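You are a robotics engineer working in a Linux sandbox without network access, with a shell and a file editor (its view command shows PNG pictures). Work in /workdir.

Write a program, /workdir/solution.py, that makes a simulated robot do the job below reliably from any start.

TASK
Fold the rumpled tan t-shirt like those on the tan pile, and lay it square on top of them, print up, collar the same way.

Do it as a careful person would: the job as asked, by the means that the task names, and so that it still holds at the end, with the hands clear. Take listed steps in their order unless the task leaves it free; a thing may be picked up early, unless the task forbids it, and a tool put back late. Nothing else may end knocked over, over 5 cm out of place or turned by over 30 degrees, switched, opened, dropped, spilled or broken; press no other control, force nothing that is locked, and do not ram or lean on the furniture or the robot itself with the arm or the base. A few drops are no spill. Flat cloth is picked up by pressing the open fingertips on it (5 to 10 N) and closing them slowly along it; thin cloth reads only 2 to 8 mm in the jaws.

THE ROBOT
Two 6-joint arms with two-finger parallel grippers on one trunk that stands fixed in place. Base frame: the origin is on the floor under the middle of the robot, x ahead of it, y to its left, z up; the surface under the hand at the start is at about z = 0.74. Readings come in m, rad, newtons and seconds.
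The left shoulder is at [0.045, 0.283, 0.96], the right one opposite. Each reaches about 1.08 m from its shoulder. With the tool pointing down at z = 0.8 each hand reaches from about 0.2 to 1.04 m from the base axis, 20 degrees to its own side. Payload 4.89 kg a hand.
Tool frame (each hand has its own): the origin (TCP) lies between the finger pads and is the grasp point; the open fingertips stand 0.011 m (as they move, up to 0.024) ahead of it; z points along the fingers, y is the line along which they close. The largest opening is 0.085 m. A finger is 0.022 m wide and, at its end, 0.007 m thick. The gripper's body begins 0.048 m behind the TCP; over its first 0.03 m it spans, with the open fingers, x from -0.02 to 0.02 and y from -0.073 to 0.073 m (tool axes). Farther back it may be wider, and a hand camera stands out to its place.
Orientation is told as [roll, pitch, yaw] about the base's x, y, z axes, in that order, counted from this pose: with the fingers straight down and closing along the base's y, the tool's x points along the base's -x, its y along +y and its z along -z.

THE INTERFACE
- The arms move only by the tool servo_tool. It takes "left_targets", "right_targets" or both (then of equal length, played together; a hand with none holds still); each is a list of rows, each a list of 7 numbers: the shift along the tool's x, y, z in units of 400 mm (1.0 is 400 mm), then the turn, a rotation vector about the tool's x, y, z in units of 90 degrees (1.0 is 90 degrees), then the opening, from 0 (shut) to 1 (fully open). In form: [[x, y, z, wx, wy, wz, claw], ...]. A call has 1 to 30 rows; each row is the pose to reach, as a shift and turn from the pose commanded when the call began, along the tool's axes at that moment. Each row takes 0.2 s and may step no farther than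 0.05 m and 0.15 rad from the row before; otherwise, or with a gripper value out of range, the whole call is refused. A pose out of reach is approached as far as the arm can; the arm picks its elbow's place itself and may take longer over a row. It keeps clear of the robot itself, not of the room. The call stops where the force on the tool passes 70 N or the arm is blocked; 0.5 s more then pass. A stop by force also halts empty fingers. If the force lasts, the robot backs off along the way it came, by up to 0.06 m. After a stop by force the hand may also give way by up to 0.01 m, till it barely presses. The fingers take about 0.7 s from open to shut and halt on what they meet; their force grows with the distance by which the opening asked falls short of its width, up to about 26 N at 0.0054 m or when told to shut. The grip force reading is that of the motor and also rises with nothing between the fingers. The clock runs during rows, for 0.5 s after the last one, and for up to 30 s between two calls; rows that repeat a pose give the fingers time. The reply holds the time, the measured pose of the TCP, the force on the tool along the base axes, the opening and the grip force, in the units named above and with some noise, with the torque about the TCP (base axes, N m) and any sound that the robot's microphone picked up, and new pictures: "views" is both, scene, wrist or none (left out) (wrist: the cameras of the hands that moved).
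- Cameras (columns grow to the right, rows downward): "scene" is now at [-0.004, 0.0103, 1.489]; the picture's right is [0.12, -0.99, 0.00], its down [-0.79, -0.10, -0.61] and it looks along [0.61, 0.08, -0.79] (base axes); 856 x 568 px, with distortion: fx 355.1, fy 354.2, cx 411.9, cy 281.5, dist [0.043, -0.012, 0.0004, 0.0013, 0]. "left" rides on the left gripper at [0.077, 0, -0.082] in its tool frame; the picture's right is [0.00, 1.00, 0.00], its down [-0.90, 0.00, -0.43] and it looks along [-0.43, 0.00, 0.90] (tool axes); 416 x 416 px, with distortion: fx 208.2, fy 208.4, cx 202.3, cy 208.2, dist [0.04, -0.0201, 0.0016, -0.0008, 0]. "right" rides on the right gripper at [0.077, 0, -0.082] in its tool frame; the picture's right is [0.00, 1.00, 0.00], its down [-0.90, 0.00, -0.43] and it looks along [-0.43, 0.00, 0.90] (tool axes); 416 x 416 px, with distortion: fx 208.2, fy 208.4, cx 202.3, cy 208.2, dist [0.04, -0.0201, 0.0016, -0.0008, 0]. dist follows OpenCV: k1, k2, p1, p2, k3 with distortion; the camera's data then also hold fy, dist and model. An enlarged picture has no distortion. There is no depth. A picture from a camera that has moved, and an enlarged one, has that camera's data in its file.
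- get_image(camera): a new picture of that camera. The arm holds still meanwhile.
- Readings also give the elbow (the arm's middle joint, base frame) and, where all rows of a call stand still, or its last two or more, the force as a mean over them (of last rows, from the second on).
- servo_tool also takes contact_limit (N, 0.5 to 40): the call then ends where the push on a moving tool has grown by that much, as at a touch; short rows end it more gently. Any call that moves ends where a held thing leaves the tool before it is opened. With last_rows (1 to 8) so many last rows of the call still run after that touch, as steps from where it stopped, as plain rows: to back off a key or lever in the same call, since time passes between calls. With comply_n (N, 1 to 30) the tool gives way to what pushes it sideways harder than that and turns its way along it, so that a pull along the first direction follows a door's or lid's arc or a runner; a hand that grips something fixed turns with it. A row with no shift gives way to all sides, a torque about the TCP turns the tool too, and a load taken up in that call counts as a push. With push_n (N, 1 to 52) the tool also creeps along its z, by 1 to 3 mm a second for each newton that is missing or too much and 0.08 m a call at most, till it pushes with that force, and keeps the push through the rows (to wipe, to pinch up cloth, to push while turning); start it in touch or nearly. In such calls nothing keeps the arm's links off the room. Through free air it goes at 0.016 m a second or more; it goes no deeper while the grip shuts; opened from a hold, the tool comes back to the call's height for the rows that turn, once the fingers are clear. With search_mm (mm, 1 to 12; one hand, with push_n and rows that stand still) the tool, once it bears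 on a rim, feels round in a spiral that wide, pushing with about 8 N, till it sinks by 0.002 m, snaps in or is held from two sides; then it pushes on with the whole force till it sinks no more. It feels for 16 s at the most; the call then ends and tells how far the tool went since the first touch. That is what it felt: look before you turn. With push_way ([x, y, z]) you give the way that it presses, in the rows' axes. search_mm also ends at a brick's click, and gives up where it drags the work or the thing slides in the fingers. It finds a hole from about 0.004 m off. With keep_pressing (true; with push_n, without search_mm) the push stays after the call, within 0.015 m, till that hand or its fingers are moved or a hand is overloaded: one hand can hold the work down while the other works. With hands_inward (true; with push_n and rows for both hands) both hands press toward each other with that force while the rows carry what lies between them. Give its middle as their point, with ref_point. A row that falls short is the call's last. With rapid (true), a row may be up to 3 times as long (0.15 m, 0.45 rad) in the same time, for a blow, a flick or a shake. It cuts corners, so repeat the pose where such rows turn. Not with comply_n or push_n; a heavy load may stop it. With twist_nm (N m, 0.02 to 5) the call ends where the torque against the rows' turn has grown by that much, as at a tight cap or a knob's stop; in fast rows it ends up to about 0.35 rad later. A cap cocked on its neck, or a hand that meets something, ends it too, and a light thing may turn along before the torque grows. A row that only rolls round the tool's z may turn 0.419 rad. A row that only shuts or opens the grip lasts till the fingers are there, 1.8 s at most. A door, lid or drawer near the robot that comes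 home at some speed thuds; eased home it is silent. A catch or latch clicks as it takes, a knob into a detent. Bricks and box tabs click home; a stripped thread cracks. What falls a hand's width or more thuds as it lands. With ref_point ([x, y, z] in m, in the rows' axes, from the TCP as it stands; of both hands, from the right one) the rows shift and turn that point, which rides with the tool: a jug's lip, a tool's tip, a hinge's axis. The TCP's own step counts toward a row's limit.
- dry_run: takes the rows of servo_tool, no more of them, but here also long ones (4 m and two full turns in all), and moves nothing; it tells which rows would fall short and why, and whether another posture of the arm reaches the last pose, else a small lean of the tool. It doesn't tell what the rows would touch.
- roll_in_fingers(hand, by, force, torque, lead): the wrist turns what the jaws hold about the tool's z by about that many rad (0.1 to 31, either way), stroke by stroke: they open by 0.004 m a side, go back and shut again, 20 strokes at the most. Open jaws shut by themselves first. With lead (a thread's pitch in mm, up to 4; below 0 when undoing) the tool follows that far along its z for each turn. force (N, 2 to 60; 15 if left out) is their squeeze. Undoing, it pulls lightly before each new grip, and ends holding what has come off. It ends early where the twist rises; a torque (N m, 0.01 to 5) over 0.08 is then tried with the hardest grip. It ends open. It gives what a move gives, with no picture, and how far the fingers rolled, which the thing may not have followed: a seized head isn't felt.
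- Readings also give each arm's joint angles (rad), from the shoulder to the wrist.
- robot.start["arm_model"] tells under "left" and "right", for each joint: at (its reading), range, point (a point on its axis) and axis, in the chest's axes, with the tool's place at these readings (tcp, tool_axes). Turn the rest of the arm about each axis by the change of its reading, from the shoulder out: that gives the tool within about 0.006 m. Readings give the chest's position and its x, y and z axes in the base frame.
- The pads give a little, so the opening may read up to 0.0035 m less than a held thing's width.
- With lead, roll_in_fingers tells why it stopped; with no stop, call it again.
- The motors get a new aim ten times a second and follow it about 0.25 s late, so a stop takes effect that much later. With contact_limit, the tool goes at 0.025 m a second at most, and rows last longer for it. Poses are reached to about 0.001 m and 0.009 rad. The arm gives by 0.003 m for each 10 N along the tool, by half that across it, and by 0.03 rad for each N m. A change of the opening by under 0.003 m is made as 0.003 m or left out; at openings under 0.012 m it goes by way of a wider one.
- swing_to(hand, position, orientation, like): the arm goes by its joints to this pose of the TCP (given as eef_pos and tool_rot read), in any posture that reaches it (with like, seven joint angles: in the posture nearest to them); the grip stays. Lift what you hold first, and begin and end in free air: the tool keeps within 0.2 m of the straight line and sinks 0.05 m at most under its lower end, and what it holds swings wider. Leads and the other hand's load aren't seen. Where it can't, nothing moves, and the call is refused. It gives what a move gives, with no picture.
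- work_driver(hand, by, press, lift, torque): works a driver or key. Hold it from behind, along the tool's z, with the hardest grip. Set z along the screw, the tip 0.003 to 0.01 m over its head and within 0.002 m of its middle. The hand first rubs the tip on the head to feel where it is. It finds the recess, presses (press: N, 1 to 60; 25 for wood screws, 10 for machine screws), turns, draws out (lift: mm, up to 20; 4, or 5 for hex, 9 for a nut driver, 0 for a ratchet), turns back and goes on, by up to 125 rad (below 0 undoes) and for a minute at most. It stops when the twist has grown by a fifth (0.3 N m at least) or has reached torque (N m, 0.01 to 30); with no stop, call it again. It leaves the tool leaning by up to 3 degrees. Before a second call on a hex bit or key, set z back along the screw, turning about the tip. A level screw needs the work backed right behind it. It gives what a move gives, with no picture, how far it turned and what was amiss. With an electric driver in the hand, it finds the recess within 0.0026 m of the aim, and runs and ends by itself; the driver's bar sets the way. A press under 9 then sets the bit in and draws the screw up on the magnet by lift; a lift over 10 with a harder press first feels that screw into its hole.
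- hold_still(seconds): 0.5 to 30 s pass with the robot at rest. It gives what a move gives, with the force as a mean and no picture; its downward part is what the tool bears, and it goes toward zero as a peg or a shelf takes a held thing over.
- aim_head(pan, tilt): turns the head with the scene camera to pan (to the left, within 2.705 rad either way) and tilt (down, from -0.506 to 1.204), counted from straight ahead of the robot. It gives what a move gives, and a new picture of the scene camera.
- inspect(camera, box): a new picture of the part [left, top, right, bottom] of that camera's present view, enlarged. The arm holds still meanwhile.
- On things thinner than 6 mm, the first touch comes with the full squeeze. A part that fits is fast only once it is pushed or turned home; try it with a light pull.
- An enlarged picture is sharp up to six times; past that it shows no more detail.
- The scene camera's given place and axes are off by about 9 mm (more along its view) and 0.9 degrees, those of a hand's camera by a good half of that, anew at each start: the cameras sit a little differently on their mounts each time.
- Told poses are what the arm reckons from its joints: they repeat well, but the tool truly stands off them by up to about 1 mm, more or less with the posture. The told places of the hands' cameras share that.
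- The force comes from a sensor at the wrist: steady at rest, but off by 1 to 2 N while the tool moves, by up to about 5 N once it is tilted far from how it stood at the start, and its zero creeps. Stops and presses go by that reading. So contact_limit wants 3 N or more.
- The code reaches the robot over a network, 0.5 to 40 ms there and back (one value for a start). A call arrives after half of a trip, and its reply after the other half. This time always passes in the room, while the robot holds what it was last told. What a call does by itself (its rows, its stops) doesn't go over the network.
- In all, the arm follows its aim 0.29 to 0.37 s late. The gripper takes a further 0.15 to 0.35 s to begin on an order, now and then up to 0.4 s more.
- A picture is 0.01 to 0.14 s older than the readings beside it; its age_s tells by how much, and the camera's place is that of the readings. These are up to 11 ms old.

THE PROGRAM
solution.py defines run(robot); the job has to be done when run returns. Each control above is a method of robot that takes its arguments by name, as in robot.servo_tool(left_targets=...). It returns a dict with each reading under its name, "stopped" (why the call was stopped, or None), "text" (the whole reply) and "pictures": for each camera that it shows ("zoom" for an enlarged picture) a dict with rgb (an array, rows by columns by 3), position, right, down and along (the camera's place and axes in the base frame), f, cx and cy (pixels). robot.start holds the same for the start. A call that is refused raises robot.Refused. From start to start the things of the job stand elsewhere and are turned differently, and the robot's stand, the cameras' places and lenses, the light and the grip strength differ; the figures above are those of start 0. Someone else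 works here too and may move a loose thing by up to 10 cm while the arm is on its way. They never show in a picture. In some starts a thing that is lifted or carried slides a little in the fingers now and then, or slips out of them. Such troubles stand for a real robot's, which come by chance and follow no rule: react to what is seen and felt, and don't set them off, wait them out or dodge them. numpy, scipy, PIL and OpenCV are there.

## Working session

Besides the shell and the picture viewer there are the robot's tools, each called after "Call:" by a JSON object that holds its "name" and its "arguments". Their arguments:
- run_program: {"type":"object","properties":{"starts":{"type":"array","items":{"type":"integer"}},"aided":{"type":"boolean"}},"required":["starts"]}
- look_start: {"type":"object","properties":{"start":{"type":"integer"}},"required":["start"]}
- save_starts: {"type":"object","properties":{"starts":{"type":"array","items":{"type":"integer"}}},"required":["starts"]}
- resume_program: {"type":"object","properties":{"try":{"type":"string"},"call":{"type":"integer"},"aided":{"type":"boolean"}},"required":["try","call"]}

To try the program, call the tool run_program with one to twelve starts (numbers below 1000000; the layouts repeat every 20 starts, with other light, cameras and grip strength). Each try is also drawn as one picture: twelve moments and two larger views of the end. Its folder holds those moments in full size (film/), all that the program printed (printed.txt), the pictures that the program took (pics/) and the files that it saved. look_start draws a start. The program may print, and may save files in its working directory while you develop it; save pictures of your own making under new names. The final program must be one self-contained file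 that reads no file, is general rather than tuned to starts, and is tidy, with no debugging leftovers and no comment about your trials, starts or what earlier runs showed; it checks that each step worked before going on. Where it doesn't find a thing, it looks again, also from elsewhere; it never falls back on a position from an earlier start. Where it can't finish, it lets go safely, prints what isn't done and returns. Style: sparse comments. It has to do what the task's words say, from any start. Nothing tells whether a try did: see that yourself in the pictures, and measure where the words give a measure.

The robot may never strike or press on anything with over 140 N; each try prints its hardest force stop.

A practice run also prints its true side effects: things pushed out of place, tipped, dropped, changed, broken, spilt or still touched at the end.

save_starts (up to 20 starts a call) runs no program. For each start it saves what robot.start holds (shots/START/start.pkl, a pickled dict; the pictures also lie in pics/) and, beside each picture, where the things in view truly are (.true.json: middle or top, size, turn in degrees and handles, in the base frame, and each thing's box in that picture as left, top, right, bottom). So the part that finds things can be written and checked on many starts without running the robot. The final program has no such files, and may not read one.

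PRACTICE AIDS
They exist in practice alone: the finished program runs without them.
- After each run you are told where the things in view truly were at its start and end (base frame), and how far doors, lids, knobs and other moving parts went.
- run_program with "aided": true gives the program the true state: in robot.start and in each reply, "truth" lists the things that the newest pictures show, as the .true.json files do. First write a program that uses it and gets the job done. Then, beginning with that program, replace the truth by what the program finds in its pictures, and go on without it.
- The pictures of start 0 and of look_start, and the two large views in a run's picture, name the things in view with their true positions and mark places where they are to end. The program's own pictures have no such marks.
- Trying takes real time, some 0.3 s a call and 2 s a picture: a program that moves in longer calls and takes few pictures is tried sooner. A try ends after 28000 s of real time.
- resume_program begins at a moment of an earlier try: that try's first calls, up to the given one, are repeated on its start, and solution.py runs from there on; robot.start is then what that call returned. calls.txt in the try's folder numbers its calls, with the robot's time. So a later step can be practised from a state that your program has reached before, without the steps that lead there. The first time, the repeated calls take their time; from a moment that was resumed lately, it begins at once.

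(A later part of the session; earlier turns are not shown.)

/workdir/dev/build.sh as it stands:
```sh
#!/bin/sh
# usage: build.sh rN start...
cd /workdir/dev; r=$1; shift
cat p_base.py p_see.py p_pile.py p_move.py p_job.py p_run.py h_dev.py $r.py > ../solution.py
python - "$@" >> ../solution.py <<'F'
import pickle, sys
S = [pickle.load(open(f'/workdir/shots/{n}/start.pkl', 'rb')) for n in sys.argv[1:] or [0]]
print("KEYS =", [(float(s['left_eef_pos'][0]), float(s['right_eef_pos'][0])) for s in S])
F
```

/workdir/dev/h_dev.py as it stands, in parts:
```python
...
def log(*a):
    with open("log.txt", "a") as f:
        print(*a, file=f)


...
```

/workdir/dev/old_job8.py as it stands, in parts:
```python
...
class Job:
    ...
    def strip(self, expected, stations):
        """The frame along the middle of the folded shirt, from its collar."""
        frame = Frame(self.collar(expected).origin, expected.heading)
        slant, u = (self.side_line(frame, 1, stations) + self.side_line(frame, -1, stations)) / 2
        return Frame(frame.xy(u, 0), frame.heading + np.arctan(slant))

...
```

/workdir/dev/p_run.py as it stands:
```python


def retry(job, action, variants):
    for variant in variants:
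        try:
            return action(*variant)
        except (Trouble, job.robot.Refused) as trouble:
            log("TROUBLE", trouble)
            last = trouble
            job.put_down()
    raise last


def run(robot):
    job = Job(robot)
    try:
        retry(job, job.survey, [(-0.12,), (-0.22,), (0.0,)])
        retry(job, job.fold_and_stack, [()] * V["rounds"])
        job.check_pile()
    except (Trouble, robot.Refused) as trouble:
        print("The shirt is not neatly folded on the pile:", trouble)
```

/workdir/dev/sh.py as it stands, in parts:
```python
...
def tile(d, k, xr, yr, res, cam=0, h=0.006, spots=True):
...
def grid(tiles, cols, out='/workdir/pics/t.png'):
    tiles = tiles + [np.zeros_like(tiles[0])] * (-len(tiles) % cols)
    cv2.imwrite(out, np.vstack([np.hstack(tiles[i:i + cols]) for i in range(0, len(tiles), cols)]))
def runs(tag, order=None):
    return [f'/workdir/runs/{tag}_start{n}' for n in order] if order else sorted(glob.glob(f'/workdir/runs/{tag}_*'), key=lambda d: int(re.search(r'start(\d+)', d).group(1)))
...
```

```bash
cd /workdir; cat dev/sh.py
```

```text
import sys, glob, os, re, pickle, ast
exec(open('/workdir/dev/p_base.py').read() + open('/workdir/dev/p_see.py').read())
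OFF = {5: (.05, -.05), 9: (.05, -.05), 6: (.05, 0), 10: (0, .05), 11: (0, -.05), 12: (.1, .1), 18: (.1, .05), 19: (.1, 0), 7: (.1, 0)}
def views(d, k):
    L = pickle.load(open(f'{d}/look_{k}.pkl', 'rb'))
    return [View(c, p, L['mounts'][c]) for c, p in L['views']]
def tile(d, k, xr, yr, res, cam=0, h=0.006, spots=True):
    n = int(re.search(r'start(\d+)', d).group(1)) % 20; off = np.array(OFF.get(n, (0, 0)))
    X, Y = np.meshgrid(xr[1] - res * np.arange(round((xr[1] - xr[0]) / res)), yr[1] - res * np.arange(round((yr[1] - yr[0]) / res)), indexing='ij')
    cells = (np.dstack([X, Y]) + off).astype('f4')
    if not os.path.exists(f'{d}/look_{k}.pkl'): return np.zeros(X.shape + (3,), 'u1')
    im = views(d, k)[cam].plan(h, cells)[0][..., ::-1].astype('f4')
    im = np.clip(im * min(2, 200 / np.percentile(im[..., 1], 90)), 0, 255).astype('u1')
    px = lambda p: tuple(((np.array([xr[1], yr[1]]) + off - p) / res)[::-1].round().astype(int).tolist())
    for line in open(d + '/log.txt') if spots else ():
        if line.startswith(f'SPOTS {k} '):
            for x, y, a in ast.literal_eval(line.split(' ', 2)[2]):
                cv2.line(im, px(vec(x, y) - .0175 * unit(a)), px(vec(x, y) + .0175 * unit(a)), (0, 0, 255), 1)
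    if yr[0] < -.6 and h > .02:
        cv2.rectangle(im, px(off + (.516 + .186, -.563 + .143)), px(off + (.516 - .186, -.563 - .143)), (255, 255, 0), 1)
    cv2.putText(im, f"{os.path.basename(d).replace('_start', ' ')} #{k}", (4, im.shape[0] - 5), 0, .5, (255, 255, 255))
    return im
def grid(tiles, cols, out='/workdir/pics/t.png'):
    tiles = tiles + [np.zeros_like(tiles[0])] * (-len(tiles) % cols)
    cv2.imwrite(out, np.vstack([np.hstack(tiles[i:i + cols]) for i in range(0, len(tiles), cols)]))
def runs(tag, order=None):
    return [f'/workdir/runs/{tag}_start{n}' for n in order] if order else sorted(glob.glob(f'/workdir/runs/{tag}_*'), key=lambda d: int(re.search(r'start(\d+)', d).group(1)))
ORDER = [0, 1, 2, 3, 4, 8, 13, 15, 5, 12, 19, 10]
def table_of(d):
    L = pickle.load(open(f'{d}/look_0.pkl', 'rb'))
    S = [View(c, p, L['mounts'][c]) for c, p in pickle.load(open(f'{d}/survey.pkl', 'rb'))]
    t = Table(S[0]); t.cloth(S, .02); return t
def off_of(d): return np.array(OFF.get(int(re.search(r'start(\d+)', d).group(1)) % 20, (0, 0)))
def shape_of(d, k, t=None, h=.003):
    t = t or table_of(d); o = off_of(d)
    pile = polygon(o + [(.3, -.74), (.73, -.74), (.73, -.395), (.3, -.395)])
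    return Shape(patches(t.cloth(views(d, k), h) & ~pile, .02)[0])
def variants(d): return ast.literal_eval(open(d + '/log.txt').readline())
import json
from PIL import Image
def pic(f):
    j=json.load(open(f[:-4]+'.json')); j['rgb']=np.array(Image.open(f).convert('RGB'))
    return {k:(np.array(v) if isinstance(v,list) else v) for k,v in j.items()}
```

Call:
{"name": "save_starts", "arguments": {"starts": [60,61,62,63,64,65,66,67,68,69,70,71,72,73,74,75,76,77,78,79]}}

```text
shots/60: start.pkl, pics/000_scene.true.json, pics/000_right.true.json, pics/000_left.true.json
shots/61: start.pkl, pics/000_scene.true.json, pics/000_right.true.json, pics/000_left.true.json
shots/62: start.pkl, pics/000_scene.true.json, pics/000_right.true.json, pics/000_left.true.json
shots/63: start.pkl, pics/000_scene.true.json, pics/000_right.true.json, pics/000_left.true.json
shots/64: start.pkl, pics/000_scene.true.json, pics/000_right.true.json, pics/000_left.true.json
shots/65: start.pkl, pics/000_scene.true.json, pics/000_right.true.json, pics/000_left.true.json
shots/66: start.pkl, pics/000_scene.true.json, pics/000_right.true.json, pics/000_left.true.json
shots/67: start.pkl, pics/000_scene.true.json, pics/000_right.true.json, pics/000_left.true.json
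shots/68: start.pkl, pics/000_scene.true.json, pics/000_right.true.json, pics/000_left.true.json
shots/69: start.pkl, pics/000_scene.true.json, pics/000_right.true.json, pics/000_left.true.json
shots/70: start.pkl, pics/000_scene.true.json, pics/000_right.true.json, pics/000_left.true.json
shots/71: start.pkl, pics/000_scene.true.json, pics/000_right.true.json, pics/000_left.true.json
shots/72: start.pkl, pics/000_scene.true.json, pics/000_right.true.json, pics/000_left.true.json
shots/73: start.pkl, pics/000_scene.true.json, pics/000_right.true.json, pics/000_left.true.json
shots/74: start.pkl, pics/000_scene.true.json, pics/000_right.true.json, pics/000_left.true.json
shots/75: start.pkl, pics/000_scene.true.json, pics/000_right.true.json, pics/000_left.true.json
shots/76: start.pkl, pics/000_scene.true.json, pics/000_right.true.json, pics/000_left.true.json
shots/77: start.pkl, pics/000_scene.true.json, pics/000_right.true.json, pics/000_left.true.json
shots/78: start.pkl, pics/000_scene.true.json, pics/000_right.true.json, pics/000_left.true.json
shots/79: start.pkl, pics/000_scene.true.json, pics/000_right.true.json, pics/000_left.true.json
```

```bash
cd /workdir; cat > dev/r10.py <<'F'


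NEW, OLD = [0.66, 0.73, 0.56, 0.63, 0.5], [0.6, 0.68, 0.57, 0.62, 0.5]
OPTIONS = dict(rounds=1, top1=(NEW, NEW, NEW, NEW, OLD, OLD, NEW, OLD, NEW, NEW, NEW, OLD),
               single=(1, 1, 1, 0, 1, 1, 0, 0, 1, 1, 1, 1), flap=0.098,
               inside=(0.02, 0.02, 0.05, 0, 0.02, 0.06, 0, 0, 0.02, 0.05, 0.03, 0.05), f2=9,
               u2=(0.142, 0.142, 0.142, 0.146, 0.142, 0.142, 0.146, 0.146, 0.142, 0.142, 0.142, 0.142),
               near=(0.132, 0.132, 0.132, 0.134, 0.132, 0.132, 0.134, 0.134, 0.132, 0.132, 0.132, 0.132), W=0.266, rise2=0.04, u3=0.31, hem=0.08,
               bite5=0.032, slant5=0.15, scoop=0.18, start5=(0.035, 0.01), clear5=0.055, ahead5=(0.3, 0.3, 0, 0))
F
dev/build.sh r10 60 61 62 63 64 68 73 75 65 70 72 79; tail -3 solution.py | cut -c1-300; python dev/fake2.py 0 5 12 2>&1 | tail -12
```

```text
               near=(0.132, 0.132, 0.132, 0.134, 0.132, 0.132, 0.134, 0.134, 0.132, 0.132, 0.132, 0.132), W=0.266, rise2=0.04, u3=0.31, hem=0.08,
               bite5=0.032, slant5=0.15, scoop=0.18, start5=(0.035, 0.01), clear5=0.055, ahead5=(0.3, 0.3, 0, 0))
KEYS = [(0.5672, 0.5268), (0.5672, 0.6339), (0.6369, 0.5327), (0.6344, 0.6507), (0.5725, 0.5236), (0.6752, 0.5161), (0.5259, 0.5946), (0.5245, 0.7104), (0.6408, 0.6602), (0.6799, 0.5356), (0.6615, 0.6615), (0.6746, 0.5715)]
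start 5 [ 0.05 -0.05]
  56 attempt/stack n=16 clear 0.143 (4, 0, 0) st 0.468..0.813 q6 2.36 sinq5 0.68 [ 0.64 -0.48  0.81] 61 [ 0.65 -0.72  0.82] 17
  57 grip/stay n=1 clear 0.204 (6, 6, 0) st 0.599..0.813 q6 2.35 sinq5 0.90 [ 0.64 -0.48  0.81] 61 [ 0.65 -0.72  0.82] 17
The shirt is not neatly folded on the pile: the shirt is not on the pile
  time 160 calls 63
start 12 [0.1 0.1]
  11 attempt/spread n=25 clear 0.025 (1, 6, 21) st 0.546..0.797 q6 2.73 sinq5 0.84 [0.63 0.5  1.46] 34 [0.36 0.33 1.48] 59
  12 attempt/spread n=24 clear 0.029 (1, 6, 2) st 0.527..0.796 q6 2.70 sinq5 0.85 [ 0.93 -0.06  0.78] 24 [ 0.68 -0.23  0.78] 11
  45 attempt/fold_in_half n=25 clear 0.037 (4, 5, 14) st 0.316..0.796 q6 1.91 sinq5 0.99 [0.67 0.45 0.78] 14 [0.44 0.45 0.78] 11
  47 fold_in_half/let_go n=8 clear 0.037 (0, 4, 7) st 0.576..0.795 q6 1.61 sinq5 0.99 [0.7  0.46 0.87] 14 [0.42 0.45 0.87] 11
The shirt is not neatly folded on the pile: the shirt is not on the pile
  time 165 calls 64
```

Call:
{"name": "run_program", "arguments": {"starts": [60,61,62,63,64,68,73,75,65,70,72,79]}}

```text
start 60: the program ran to its end; ended at 206 s after 80 calls; force stops 0; side effects: none; picture: runs/012_start60/film.png
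truly, at the start (base frame, m): tan t-shirt middle [0.564, 0.019, 0.751], its own corners (two of the hem, then the upper outer ends) [[0.628, -0.031, 0.764], [0.432, 0.141, 0.764], [0.579, -0.287, 0.741], [0.553, 0.323, 0.741]], the middle of its top edge [0.775, 0.041, 0.742], 46% lying open; folded tan t-shirt middle [0.516, -0.563, 0.769], turned -89.0 degrees
truly, at the end (base frame, m): tan t-shirt middle [0.479, -0.551, 0.797], its own corners (two of the hem, then the upper outer ends) [[0.591, -0.551, 0.79], [0.584, -0.63, 0.792], [0.447, -0.592, 0.784], [0.514, -0.559, 0.793]], the middle of its top edge [0.599, -0.535, 0.781], 26% lying open; folded tan t-shirt middle [0.516, -0.563, 0.769], turned -89.0 degrees; folded tan t-shirt middle [0.522, -0.558, 0.749], turned -91.0 degrees; stew carton middle [0.624, 0.659, 0.809], turned -91.0 degrees
The shirt is not neatly folded on the pile: the shirt does not lie square on the pile

start 61: the program ran to its end; ended at 217 s after 79 calls; force stops 0; side effects: none; picture: runs/012_start61/film.png
truly, at the start (base frame, m): tan t-shirt middle [0.557, 0.055, 0.751], its own corners (two of the hem, then the upper outer ends) [[0.625, 0.011, 0.764], [0.414, 0.164, 0.764], [0.6, -0.248, 0.741], [0.518, 0.357, 0.741]], the middle of its top edge [0.765, 0.098, 0.742], 46% lying open; folded tan t-shirt middle [0.516, -0.563, 0.769], turned -89.0 degrees; folded tan t-shirt middle [0.522, -0.558, 0.749], turned -91.0 degrees
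truly, at the end (base frame, m): tan t-shirt middle [0.489, -0.555, 0.795], its own corners (two of the hem, then the upper outer ends) [[0.604, -0.537, 0.782], [0.608, -0.593, 0.791], [0.476, -0.614, 0.787], [0.458, -0.5, 0.789]], the middle of its top edge [0.668, -0.545, 0.781], 28% lying open; folded tan t-shirt middle [0.516, -0.563, 0.769], turned -89.0 degrees; folded tan t-shirt middle [0.522, -0.558, 0.749], turned -91.0 degrees; stew carton middle [0.624, 0.659, 0.809], turned -91.0 degrees

start 62: the program ran to its end; ended at 206 s after 78 calls; force stops 0; side effects: none; picture: runs/012_start62/film.png
truly, at the start (base frame, m): tan t-shirt middle [0.482, 0.018, 0.751], its own corners (two of the hem, then the upper outer ends) [[0.555, -0.017, 0.764], [0.324, 0.106, 0.764], [0.567, -0.276, 0.741], [0.4, 0.311, 0.741]], the middle of its top edge [0.682, 0.088, 0.742], 46% lying open; folded tan t-shirt middle [0.516, -0.562, 0.769], turned -89.0 degrees; folded tan t-shirt middle [0.522, -0.558, 0.749], turned -91.0 degrees; stew carton middle [0.624, 0.659, 0.809], turned -91.0 degrees
truly, at the end (base frame, m): tan t-shirt middle [0.483, -0.565, 0.796], its own corners (two of the hem, then the upper outer ends) [[0.604, -0.577, 0.783], [0.579, -0.629, 0.79], [0.445, -0.596, 0.799], [0.499, -0.572, 0.793]], the middle of its top edge [0.615, -0.557, 0.781], 25% lying open; folded tan t-shirt middle [0.516, -0.562, 0.769], turned -89.0 degrees; folded tan t-shirt middle [0.522, -0.558, 0.749], turned -91.0 degrees; stew carton middle [0.624, 0.659, 0.809], turned -91.0 degrees
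The shirt is not neatly folded on the pile: the shirt does not lie square on the pile

start 63: the program ran to its end; ended at 61 s after 28 calls; force stops 0; side effects: none; picture: runs/012_start63/film.png
truly, at the start (base frame, m): tan t-shirt middle [0.474, -0.05, 0.751], its own corners (two of the hem, then the upper outer ends) [[0.545, -0.09, 0.764], [0.324, 0.049, 0.764], [0.537, -0.35, 0.741], [0.415, 0.248, 0.741]], the middle of its top edge [0.679, 0.005, 0.742], 46% lying open; folded tan t-shirt middle [0.516, -0.563, 0.769], turned -89.0 degrees; folded tan t-shirt middle [0.522, -0.558, 0.749], turned -91.0 degrees
truly, at the end (base frame, m): tan t-shirt middle [0.627, -0.101, 0.753], its own corners (two of the hem, then the upper outer ends) [[0.618, 0.185, 0.742], [0.462, 0.163, 0.745], [0.423, -0.163, 0.741], [0.775, -0.221, 0.741]], the middle of its top edge [0.722, -0.305, 0.742], 47% lying open
The shirt is not neatly folded on the pile: the collar is not where it was laid

start 64: the program ran to its end; ended at 213 s after 79 calls; force stops 0; side effects: none; picture: runs/012_start64/film.png
truly, at the start (base frame, m): tan t-shirt middle [0.53, -0.01, 0.751], its own corners (two of the hem, then the upper outer ends) [[0.602, -0.046, 0.764], [0.375, 0.082, 0.763], [0.607, -0.306, 0.741], [0.456, 0.285, 0.741]], the middle of its top edge [0.732, 0.056, 0.742], 46% lying open; folded tan t-shirt middle [0.516, -0.563, 0.769], turned -89.0 degrees; folded tan t-shirt middle [0.522, -0.558, 0.749], turned -91.0 degrees
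truly, at the end (base frame, m): tan t-shirt middle [0.473, -0.571, 0.798], its own corners (two of the hem, then the upper outer ends) [[0.587, -0.602, 0.784], [0.575, -0.638, 0.789], [0.426, -0.648, 0.788], [0.5, -0.586, 0.799]], the middle of its top edge [0.603, -0.539, 0.781], 24% lying open; folded tan t-shirt middle [0.516, -0.563, 0.769], turned -89.0 degrees; folded tan t-shirt middle [0.522, -0.558, 0.749], turned -91.0 degrees
The shirt is not neatly folded on the pile: the shirt does not lie square on the pile

start 68: the program ran to its end; ended at 199 s after 75 calls; force stops 0; side effects: none; picture: runs/012_start68/film.png
truly, at the start (base frame, m): tan t-shirt middle [0.534, 0.013, 0.751], its own corners (two of the hem, then the upper outer ends) [[0.609, -0.017, 0.764], [0.373, 0.092, 0.763], [0.636, -0.277, 0.741], [0.437, 0.301, 0.741]], the middle of its top edge [0.73, 0.094, 0.742], 46% lying open
truly, at the end (base frame, m): tan t-shirt middle [0.477, -0.552, 0.794], its own corners (two of the hem, then the upper outer ends) [[0.564, -0.51, 0.788], [0.63, -0.674, 0.792], [0.435, -0.593, 0.784], [0.485, -0.581, 0.797]], the middle of its top edge [0.664, -0.551, 0.781], 30% lying open; folded tan t-shirt middle [0.516, -0.563, 0.769], turned -89.0 degrees; folded tan t-shirt middle [0.522, -0.558, 0.749], turned -91.0 degrees; stew carton middle [0.624, 0.659, 0.809], turned -91.0 degrees
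The shirt is not neatly folded on the pile: the shirt does not lie square on the pile

start 73: the program ran to its end; ended at 207 s after 82 calls; force stops 0; side effects: none; picture: runs/012_start73/film.png
truly, at the start (base frame, m): tan t-shirt middle [0.568, 0.01, 0.751], its own corners (two of the hem, then the upper outer ends) [[0.644, -0.018, 0.764], [0.404, 0.083, 0.763], [0.679, -0.276, 0.741], [0.461, 0.294, 0.741]], the middle of its top edge [0.761, 0.098, 0.742], 46% lying open
truly, at the end (base frame, m): tan t-shirt middle [0.466, -0.575, 0.797], its own corners (two of the hem, then the upper outer ends) [[0.595, -0.574, 0.781], [0.577, -0.61, 0.788], [0.441, -0.626, 0.796], [0.466, -0.566, 0.791]], the middle of its top edge [0.618, -0.542, 0.781], 25% lying open; folded tan t-shirt middle [0.516, -0.563, 0.769], turned -89.0 degrees; folded tan t-shirt middle [0.522, -0.558, 0.749], turned -91.0 degrees
The shirt is not neatly folded on the pile: the shirt does not lie square on the pile

start 75: the program ran to its end; ended at 206 s after 79 calls; force stops 0; side effects: none; picture: runs/012_start75/film.png
truly, at the start (base frame, m): tan t-shirt middle [0.565, 0.028, 0.751], its own corners (two of the hem, then the upper outer ends) [[0.636, -0.013, 0.764], [0.417, 0.129, 0.763], [0.625, -0.273, 0.741], [0.51, 0.327, 0.741]], the middle of its top edge [0.771, 0.081, 0.742], 46% lying open; folded tan t-shirt middle [0.516, -0.563, 0.769], turned -89.0 degrees; folded tan t-shirt middle [0.522, -0.558, 0.749], turned -91.0 degrees
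truly, at the end (base frame, m): tan t-shirt middle [0.48, -0.561, 0.794], its own corners (two of the hem, then the upper outer ends) [[0.6, -0.494, 0.788], [0.574, -0.611, 0.789], [0.455, -0.58, 0.784], [0.514, -0.549, 0.787]], the middle of its top edge [0.647, -0.545, 0.781], 29% lying open; folded tan t-shirt middle [0.516, -0.563, 0.769], turned -89.0 degrees; folded tan t-shirt middle [0.522, -0.558, 0.749], turned -91.0 degrees; stew carton middle [0.624, 0.659, 0.809], turned -91.0 degrees
The shirt is not neatly folded on the pile: the shirt does not lie square on the pile

start 65: the program ran to its end; ended at 204 s after 76 calls; force stops 0; side effects: none; picture: runs/012_start65/film.png
truly, at the start (base frame, m): tan t-shirt middle [0.582, -0.064, 0.751], its own corners (two of the hem, then the upper outer ends) [[0.659, -0.091, 0.764], [0.417, 0.006, 0.763], [0.697, -0.348, 0.741], [0.471, 0.219, 0.741]], the middle of its top edge [0.774, 0.026, 0.742], 46% lying open; folded tan t-shirt middle [0.566, -0.612, 0.769], turned -89.0 degrees; folded tan t-shirt middle [0.572, -0.608, 0.749], turned -91.0 degrees
truly, at the end (base frame, m): tan t-shirt middle [0.542, -0.608, 0.792], its own corners (two of the hem, then the upper outer ends) [[0.674, -0.58, 0.787], [0.674, -0.673, 0.793], [0.501, -0.635, 0.792], [0.59, -0.625, 0.785]], the middle of its top edge [0.729, -0.623, 0.781], 30% lying open; folded tan t-shirt middle [0.567, -0.612, 0.769], turned -89.0 degrees; folded tan t-shirt middle [0.572, -0.608, 0.749], turned -91.0 degrees

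start 70: the program ran to its end; ended at 246 s after 94 calls; force stops 0; side effects: none; picture: runs/012_start70/film.png
truly, at the start (base frame, m): tan t-shirt middle [0.551, 0.04, 0.751], its own corners (two of the hem, then the upper outer ends) [[0.627, 0.01, 0.764], [0.389, 0.117, 0.763], [0.655, -0.249, 0.741], [0.452, 0.327, 0.741]], the middle of its top edge [0.747, 0.123, 0.742], 46% lying open; stew carton middle [0.624, 0.709, 0.809], turned -91.0 degrees; heater sleeve middle [0.624, 0.756, 0.806], turned -91.0 degrees
truly, at the end (base frame, m): tan t-shirt middle [0.484, -0.498, 0.796], its own corners (two of the hem, then the upper outer ends) [[0.597, -0.478, 0.781], [0.598, -0.586, 0.79], [0.417, -0.576, 0.787], [0.492, -0.485, 0.791]], the middle of its top edge [0.626, -0.472, 0.781], 28% lying open; folded tan t-shirt middle [0.516, -0.513, 0.769], turned -89.0 degrees; folded tan t-shirt middle [0.522, -0.508, 0.749], turned -91.0 degrees
The shirt is not neatly folded on the pile: the shirt does not lie square on the pile

start 72: the program ran to its end; ended at 211 s after 81 calls; force stops 0; side effects: none; picture: runs/012_start72/film.png
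truly, at the start (base frame, m): tan t-shirt middle [0.656, 0.123, 0.751], its own corners (two of the hem, then the upper outer ends) [[0.728, 0.087, 0.764], [0.501, 0.216, 0.763], [0.732, -0.173, 0.741], [0.584, 0.419, 0.741]], the middle of its top edge [0.858, 0.188, 0.742], 46% lying open; folded tan t-shirt middle [0.616, -0.463, 0.769], turned -89.0 degrees; folded tan t-shirt middle [0.622, -0.458, 0.749], turned -91.0 degrees
truly, at the end (base frame, m): tan t-shirt middle [0.559, -0.431, 0.802], its own corners (two of the hem, then the upper outer ends) [[0.697, -0.379, 0.781], [0.529, -0.355, 0.782], [0.497, -0.556, 0.78], [0.609, -0.441, 0.78]], the middle of its top edge [0.697, -0.441, 0.781], 24% lying open; folded tan t-shirt middle [0.616, -0.463, 0.769], turned -89.0 degrees; folded tan t-shirt middle [0.622, -0.458, 0.749], turned -91.0 degrees
The shirt is not neatly folded on the pile: the shirt does not lie square on the pile

start 79: the program ran to its end; ended at 199 s after 75 calls; force stops 0; side effects: none; picture: runs/012_start79/film.png
truly, at the start (base frame, m): tan t-shirt middle [0.669, 0.007, 0.751], its own corners (two of the hem, then the upper outer ends) [[0.736, -0.039, 0.764], [0.53, 0.121, 0.763], [0.702, -0.297, 0.741], [0.64, 0.31, 0.741]], the middle of its top edge [0.879, 0.042, 0.742], 46% lying open; folded tan t-shirt middle [0.616, -0.563, 0.769], turned -89.0 degrees; folded tan t-shirt middle [0.622, -0.558, 0.749], turned -91.0 degrees; stew carton middle [0.724, 0.659, 0.809], turned -91.0 degrees
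truly, at the end (base frame, m): tan t-shirt middle [0.581, -0.534, 0.793], its own corners (two of the hem, then the upper outer ends) [[0.71, -0.539, 0.784], [0.703, -0.669, 0.792], [0.531, -0.57, 0.802], [0.599, -0.518, 0.788]], the middle of its top edge [0.735, -0.517, 0.782], 28% lying open; folded tan t-shirt middle [0.616, -0.563, 0.769], turned -89.0 degrees; folded tan t-shirt middle [0.622, -0.558, 0.749], turned -91.0 degrees
The shirt is not neatly folded on the pile: the shirt does not lie square on the pile
```

```bash
cd /workdir; python - <<'F'
exec(open('/workdir/dev/sh.py').read())
R=runs('012',[60,61,62,63,64,68,73,75,65,70,72,79])
grid([tile(d,'end',(0.28,0.74),(-0.79,-0.34),0.0013,cam=1,h=.06) for d in R],4)
for d in R:
    print(d[-2:], *[l.strip()[:150] for l in open(d+'/log.txt') if re.match('CHECK|HELD|TROUBLE|MISSED|PILE',l)],sep='\n   ')
F
```

```text
60
   PILE 0.032 0.28829699754714966 0.35890719294548035 [ 0.69205621 -0.55853875] 0.015871791991653783 TABLE 0.2775000035762787 0.968999981880188 0.4350000
   HELD (np.float64(0.08632838506267154), np.float64(0.10791232431892696)) (np.float64(-0.1265582679458573), np.float64(0.10259748443154224)) size 0.3720
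   CHECK 0.08 0.290876567363739 0.34371811151504517 [-0.025 -0.025  0.018  0.018] [ 0.032 -0.005 -0.022  0.014]
61
   PILE 0.034 0.2895490825176239 0.35891181230545044 [ 0.68936014 -0.55586969] 0.03527971055336332 TABLE 0.2759999930858612 0.9779999852180481 0.43650001
   HELD (np.float64(0.10195750782052274), np.float64(0.09252146027111077)) (np.float64(-0.09891156286150636), np.float64(0.09085947057908263)) size 0.373
   CHECK 0.078 0.2921883463859558 0.33863744139671326 [ 0.008  0.011  0.001 -0.001] [ 0.007  0.016 -0.005 -0.013]
62
   PILE 0.03 0.29202646017074585 0.3613910377025604 [ 0.69187977 -0.55549474] 0.03997897481010604 TABLE 0.2745000123977661 0.9704999923706055 0.432000011
   HELD (np.float64(0.09374198939688873), np.float64(0.1010719127154746)) (np.float64(-0.12086367665129477), np.float64(0.09829879484023016)) size 0.3680
   CHECK 0.072 0.2966046631336212 0.3458051085472107 [-0.032 -0.029  0.011  0.009] [ 0.031 -0.004 -0.022  0.013]
63
   PILE 0.036000000000000004 0.2851577401161194 0.3354835510253906 [ 0.66679132 -0.55912468] 0.0073528613735867054 TABLE 0.2745000123977661 0.97200000286
   TROUBLE the collar is not where it was laid
64
   PILE 0.034 0.28452977538108826 0.35527893900871277 [ 0.68724877 -0.55869443] 0.022218700959665938 TABLE 0.2775000035762787 0.9704999923706055 0.433499
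   HELD (np.float64(0.06347095763686808), np.float64(0.09984936199366967)) (np.float64(-0.12997657136591614), np.float64(0.09702206029077624)) size 0.357
   CHECK 0.082 0.2854403257369995 0.34222865104675293 [-0.026 -0.026 -0.001 -0.002] [ 0.027  0.007 -0.007  0.013]
68
   PILE 0.03 0.2894904911518097 0.35855960845947266 [ 0.68553077 -0.55555518] 0.023524773414889566 TABLE 0.27149999141693115 0.972000002861023 0.43500000
   HELD (np.float64(0.11118469809264367), np.float64(0.09676019985993001)) (np.float64(-0.10882595988069395), np.float64(0.0949903391551515)) size 0.3600
   CHECK 0.064 0.3257543742656708 0.3483218252658844 [-0.018  0.018  0.031 -0.005] [ 0.017  0.005 -0.005  0.006]
73
   PILE 0.034 0.2873505651950836 0.35723450779914856 [ 0.6889909  -0.55597824] 0.017542183843703096 TABLE 0.2759999930858612 0.9674999713897705 0.4379999
   HELD (np.float64(0.04461123911953121), np.float64(0.11682233285043914)) (np.float64(-0.13788537253606933), np.float64(0.1131976622808341)) size 0.3620
   CHECK 0.078 0.29013118147850037 0.3926430642604828 [-0.025 -0.022 -0.007 -0.009] [0.022 0.011 0.046 0.057]
75
   PILE 0.034 0.28838956356048584 0.3610655665397644 [ 0.69264585 -0.55902198] 0.005714264648090772 TABLE 0.2745000123977661 0.9735000133514404 0.4334999
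   HELD (np.float64(0.0939671043375245), np.float64(0.10419251463180199)) (np.float64(-0.12851885288395226), np.float64(0.10302770708022212)) size 0.3720
   CHECK 0.056 0.3319239914417267 0.36677291989326477 [-0.039  0.003  0.033 -0.01 ] [ 0.018 -0.008 -0.004  0.023]
65
   PILE 0.032 0.2886704206466675 0.35936370491981506 [ 0.74303939 -0.6063215 ] 0.016947644573613196 TABLE 0.3240000009536743 1.0245000123977661 0.3840000
   HELD (np.float64(0.11659705693453087), np.float64(0.10370172103734172)) (np.float64(-0.1110128357905132), np.float64(0.1010611601206566)) size 0.37000
   CHECK 0.064 0.318125456571579 0.35934072732925415 [-0.015  0.014  0.023 -0.006] [ 0.008 -0.    -0.     0.008]
70
   PILE 0.032 0.28887659311294556 0.3583395779132843 [ 0.68892483 -0.50721624] 0.017542183843703096 TABLE 0.27300000190734863 0.9735000133514404 0.483000
   MISSED the hem stays behind
   HELD (np.float64(0.09759813092344527), np.float64(0.09668087154403733)) (np.float64(-0.1246531566023941), np.float64(0.09074609577973886)) size 0.3580
   CHECK 0.072 0.32194429636001587 0.3379145860671997 [-0.036 -0.005  0.035  0.004] [ 0.029 -0.008 -0.031  0.007]
72
   PILE 0.032 0.2912723124027252 0.3600592017173767 [ 0.78907947 -0.4571276 ] 0.023524771334295203 TABLE 0.37049999833106995 1.0740000009536743 0.5325000
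   HELD (np.float64(0.08973227207754467), np.float64(0.09678844280828713)) (np.float64(-0.111244121035396), np.float64(0.09101450708658296)) size 0.37100
   CHECK 0.08 0.29762405157089233 0.3706727623939514 [-0.01  -0.004  0.018  0.012] [0.025 0.007 0.017 0.035]
79
   PILE 0.032 0.2898402512073517 0.3587169349193573 [ 0.79058309 -0.55557361] 0.02325178483899437 TABLE 0.3720000088214874 1.0709999799728394 0.432000011
   HELD (np.float64(0.10920700125747963), np.float64(0.10842680379658497)) (np.float64(-0.12169552889238981), np.float64(0.09884296367868077)) size 0.365
   CHECK 0.072 0.3131634593009949 0.352678507566452 [-0.022 -0.     0.033  0.011] [ 0.026 -0.004 -0.011  0.018]
```

View /workdir/pics/t.png

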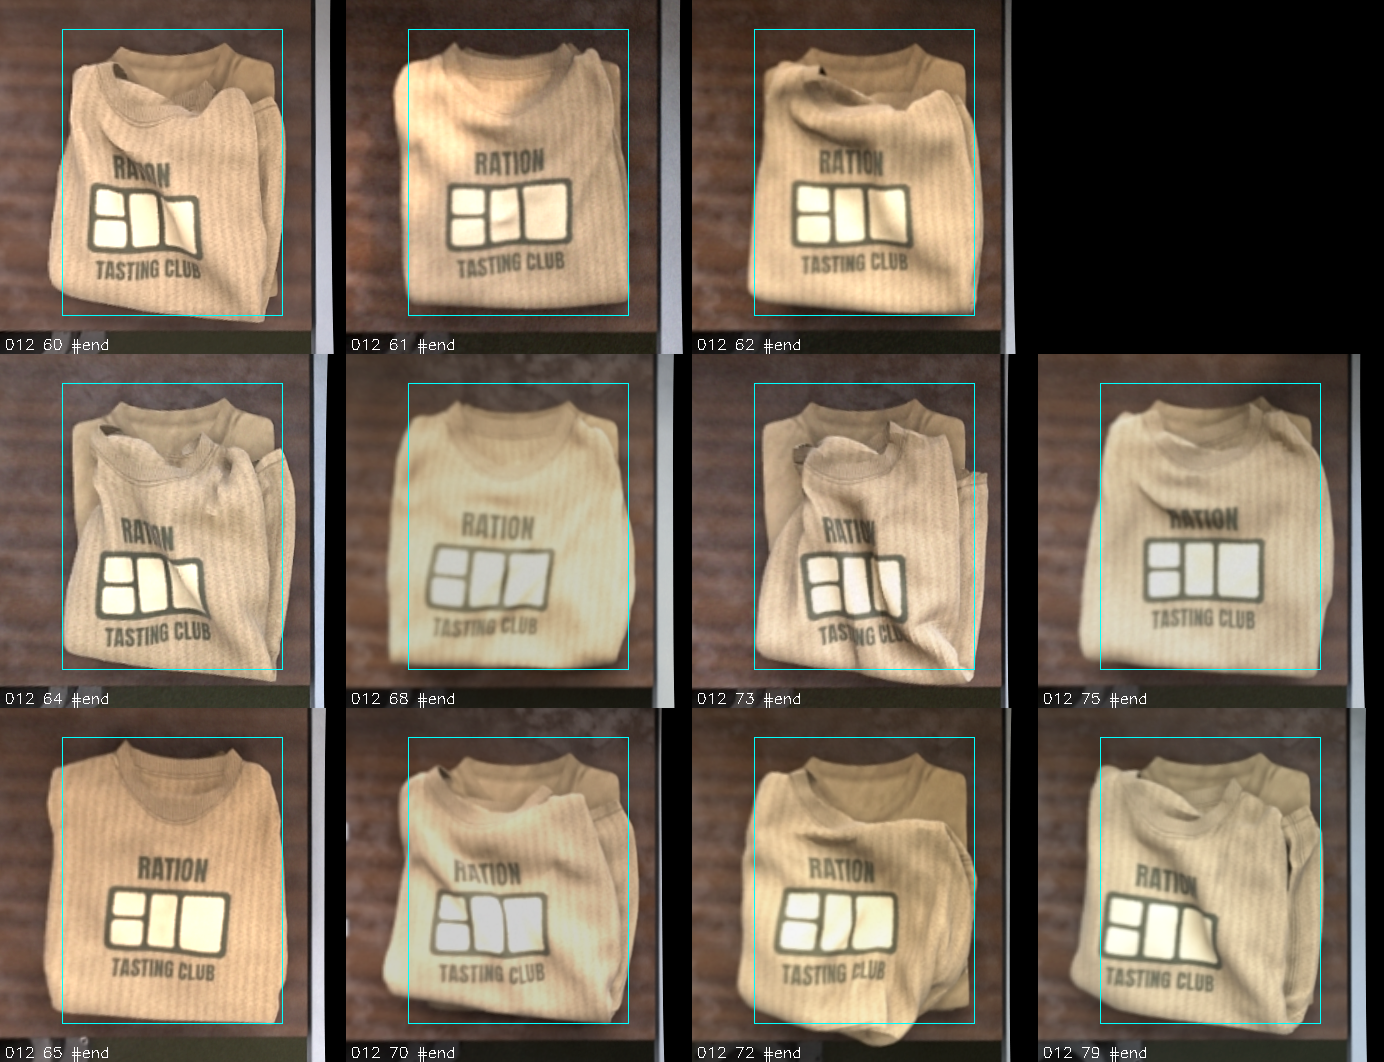

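```bash
cd /workdir; python - <<'F'
exec(open('/workdir/dev/sh.py').read())
R=runs('012',[60,61,62,63,64,68,73,75,65,70,72,79])
grid([tile(d,4,(0.28,0.74),(-0.05,0.48),0.0015,cam=1,h=.012) for d in R],4)
grid([tile(d,3,(0.28,0.76),(-0.42,0.42),0.0019,cam=0,h=.008) for d in R],3,'/workdir/pics/t2.png')
F
```

```text
(no output)
```

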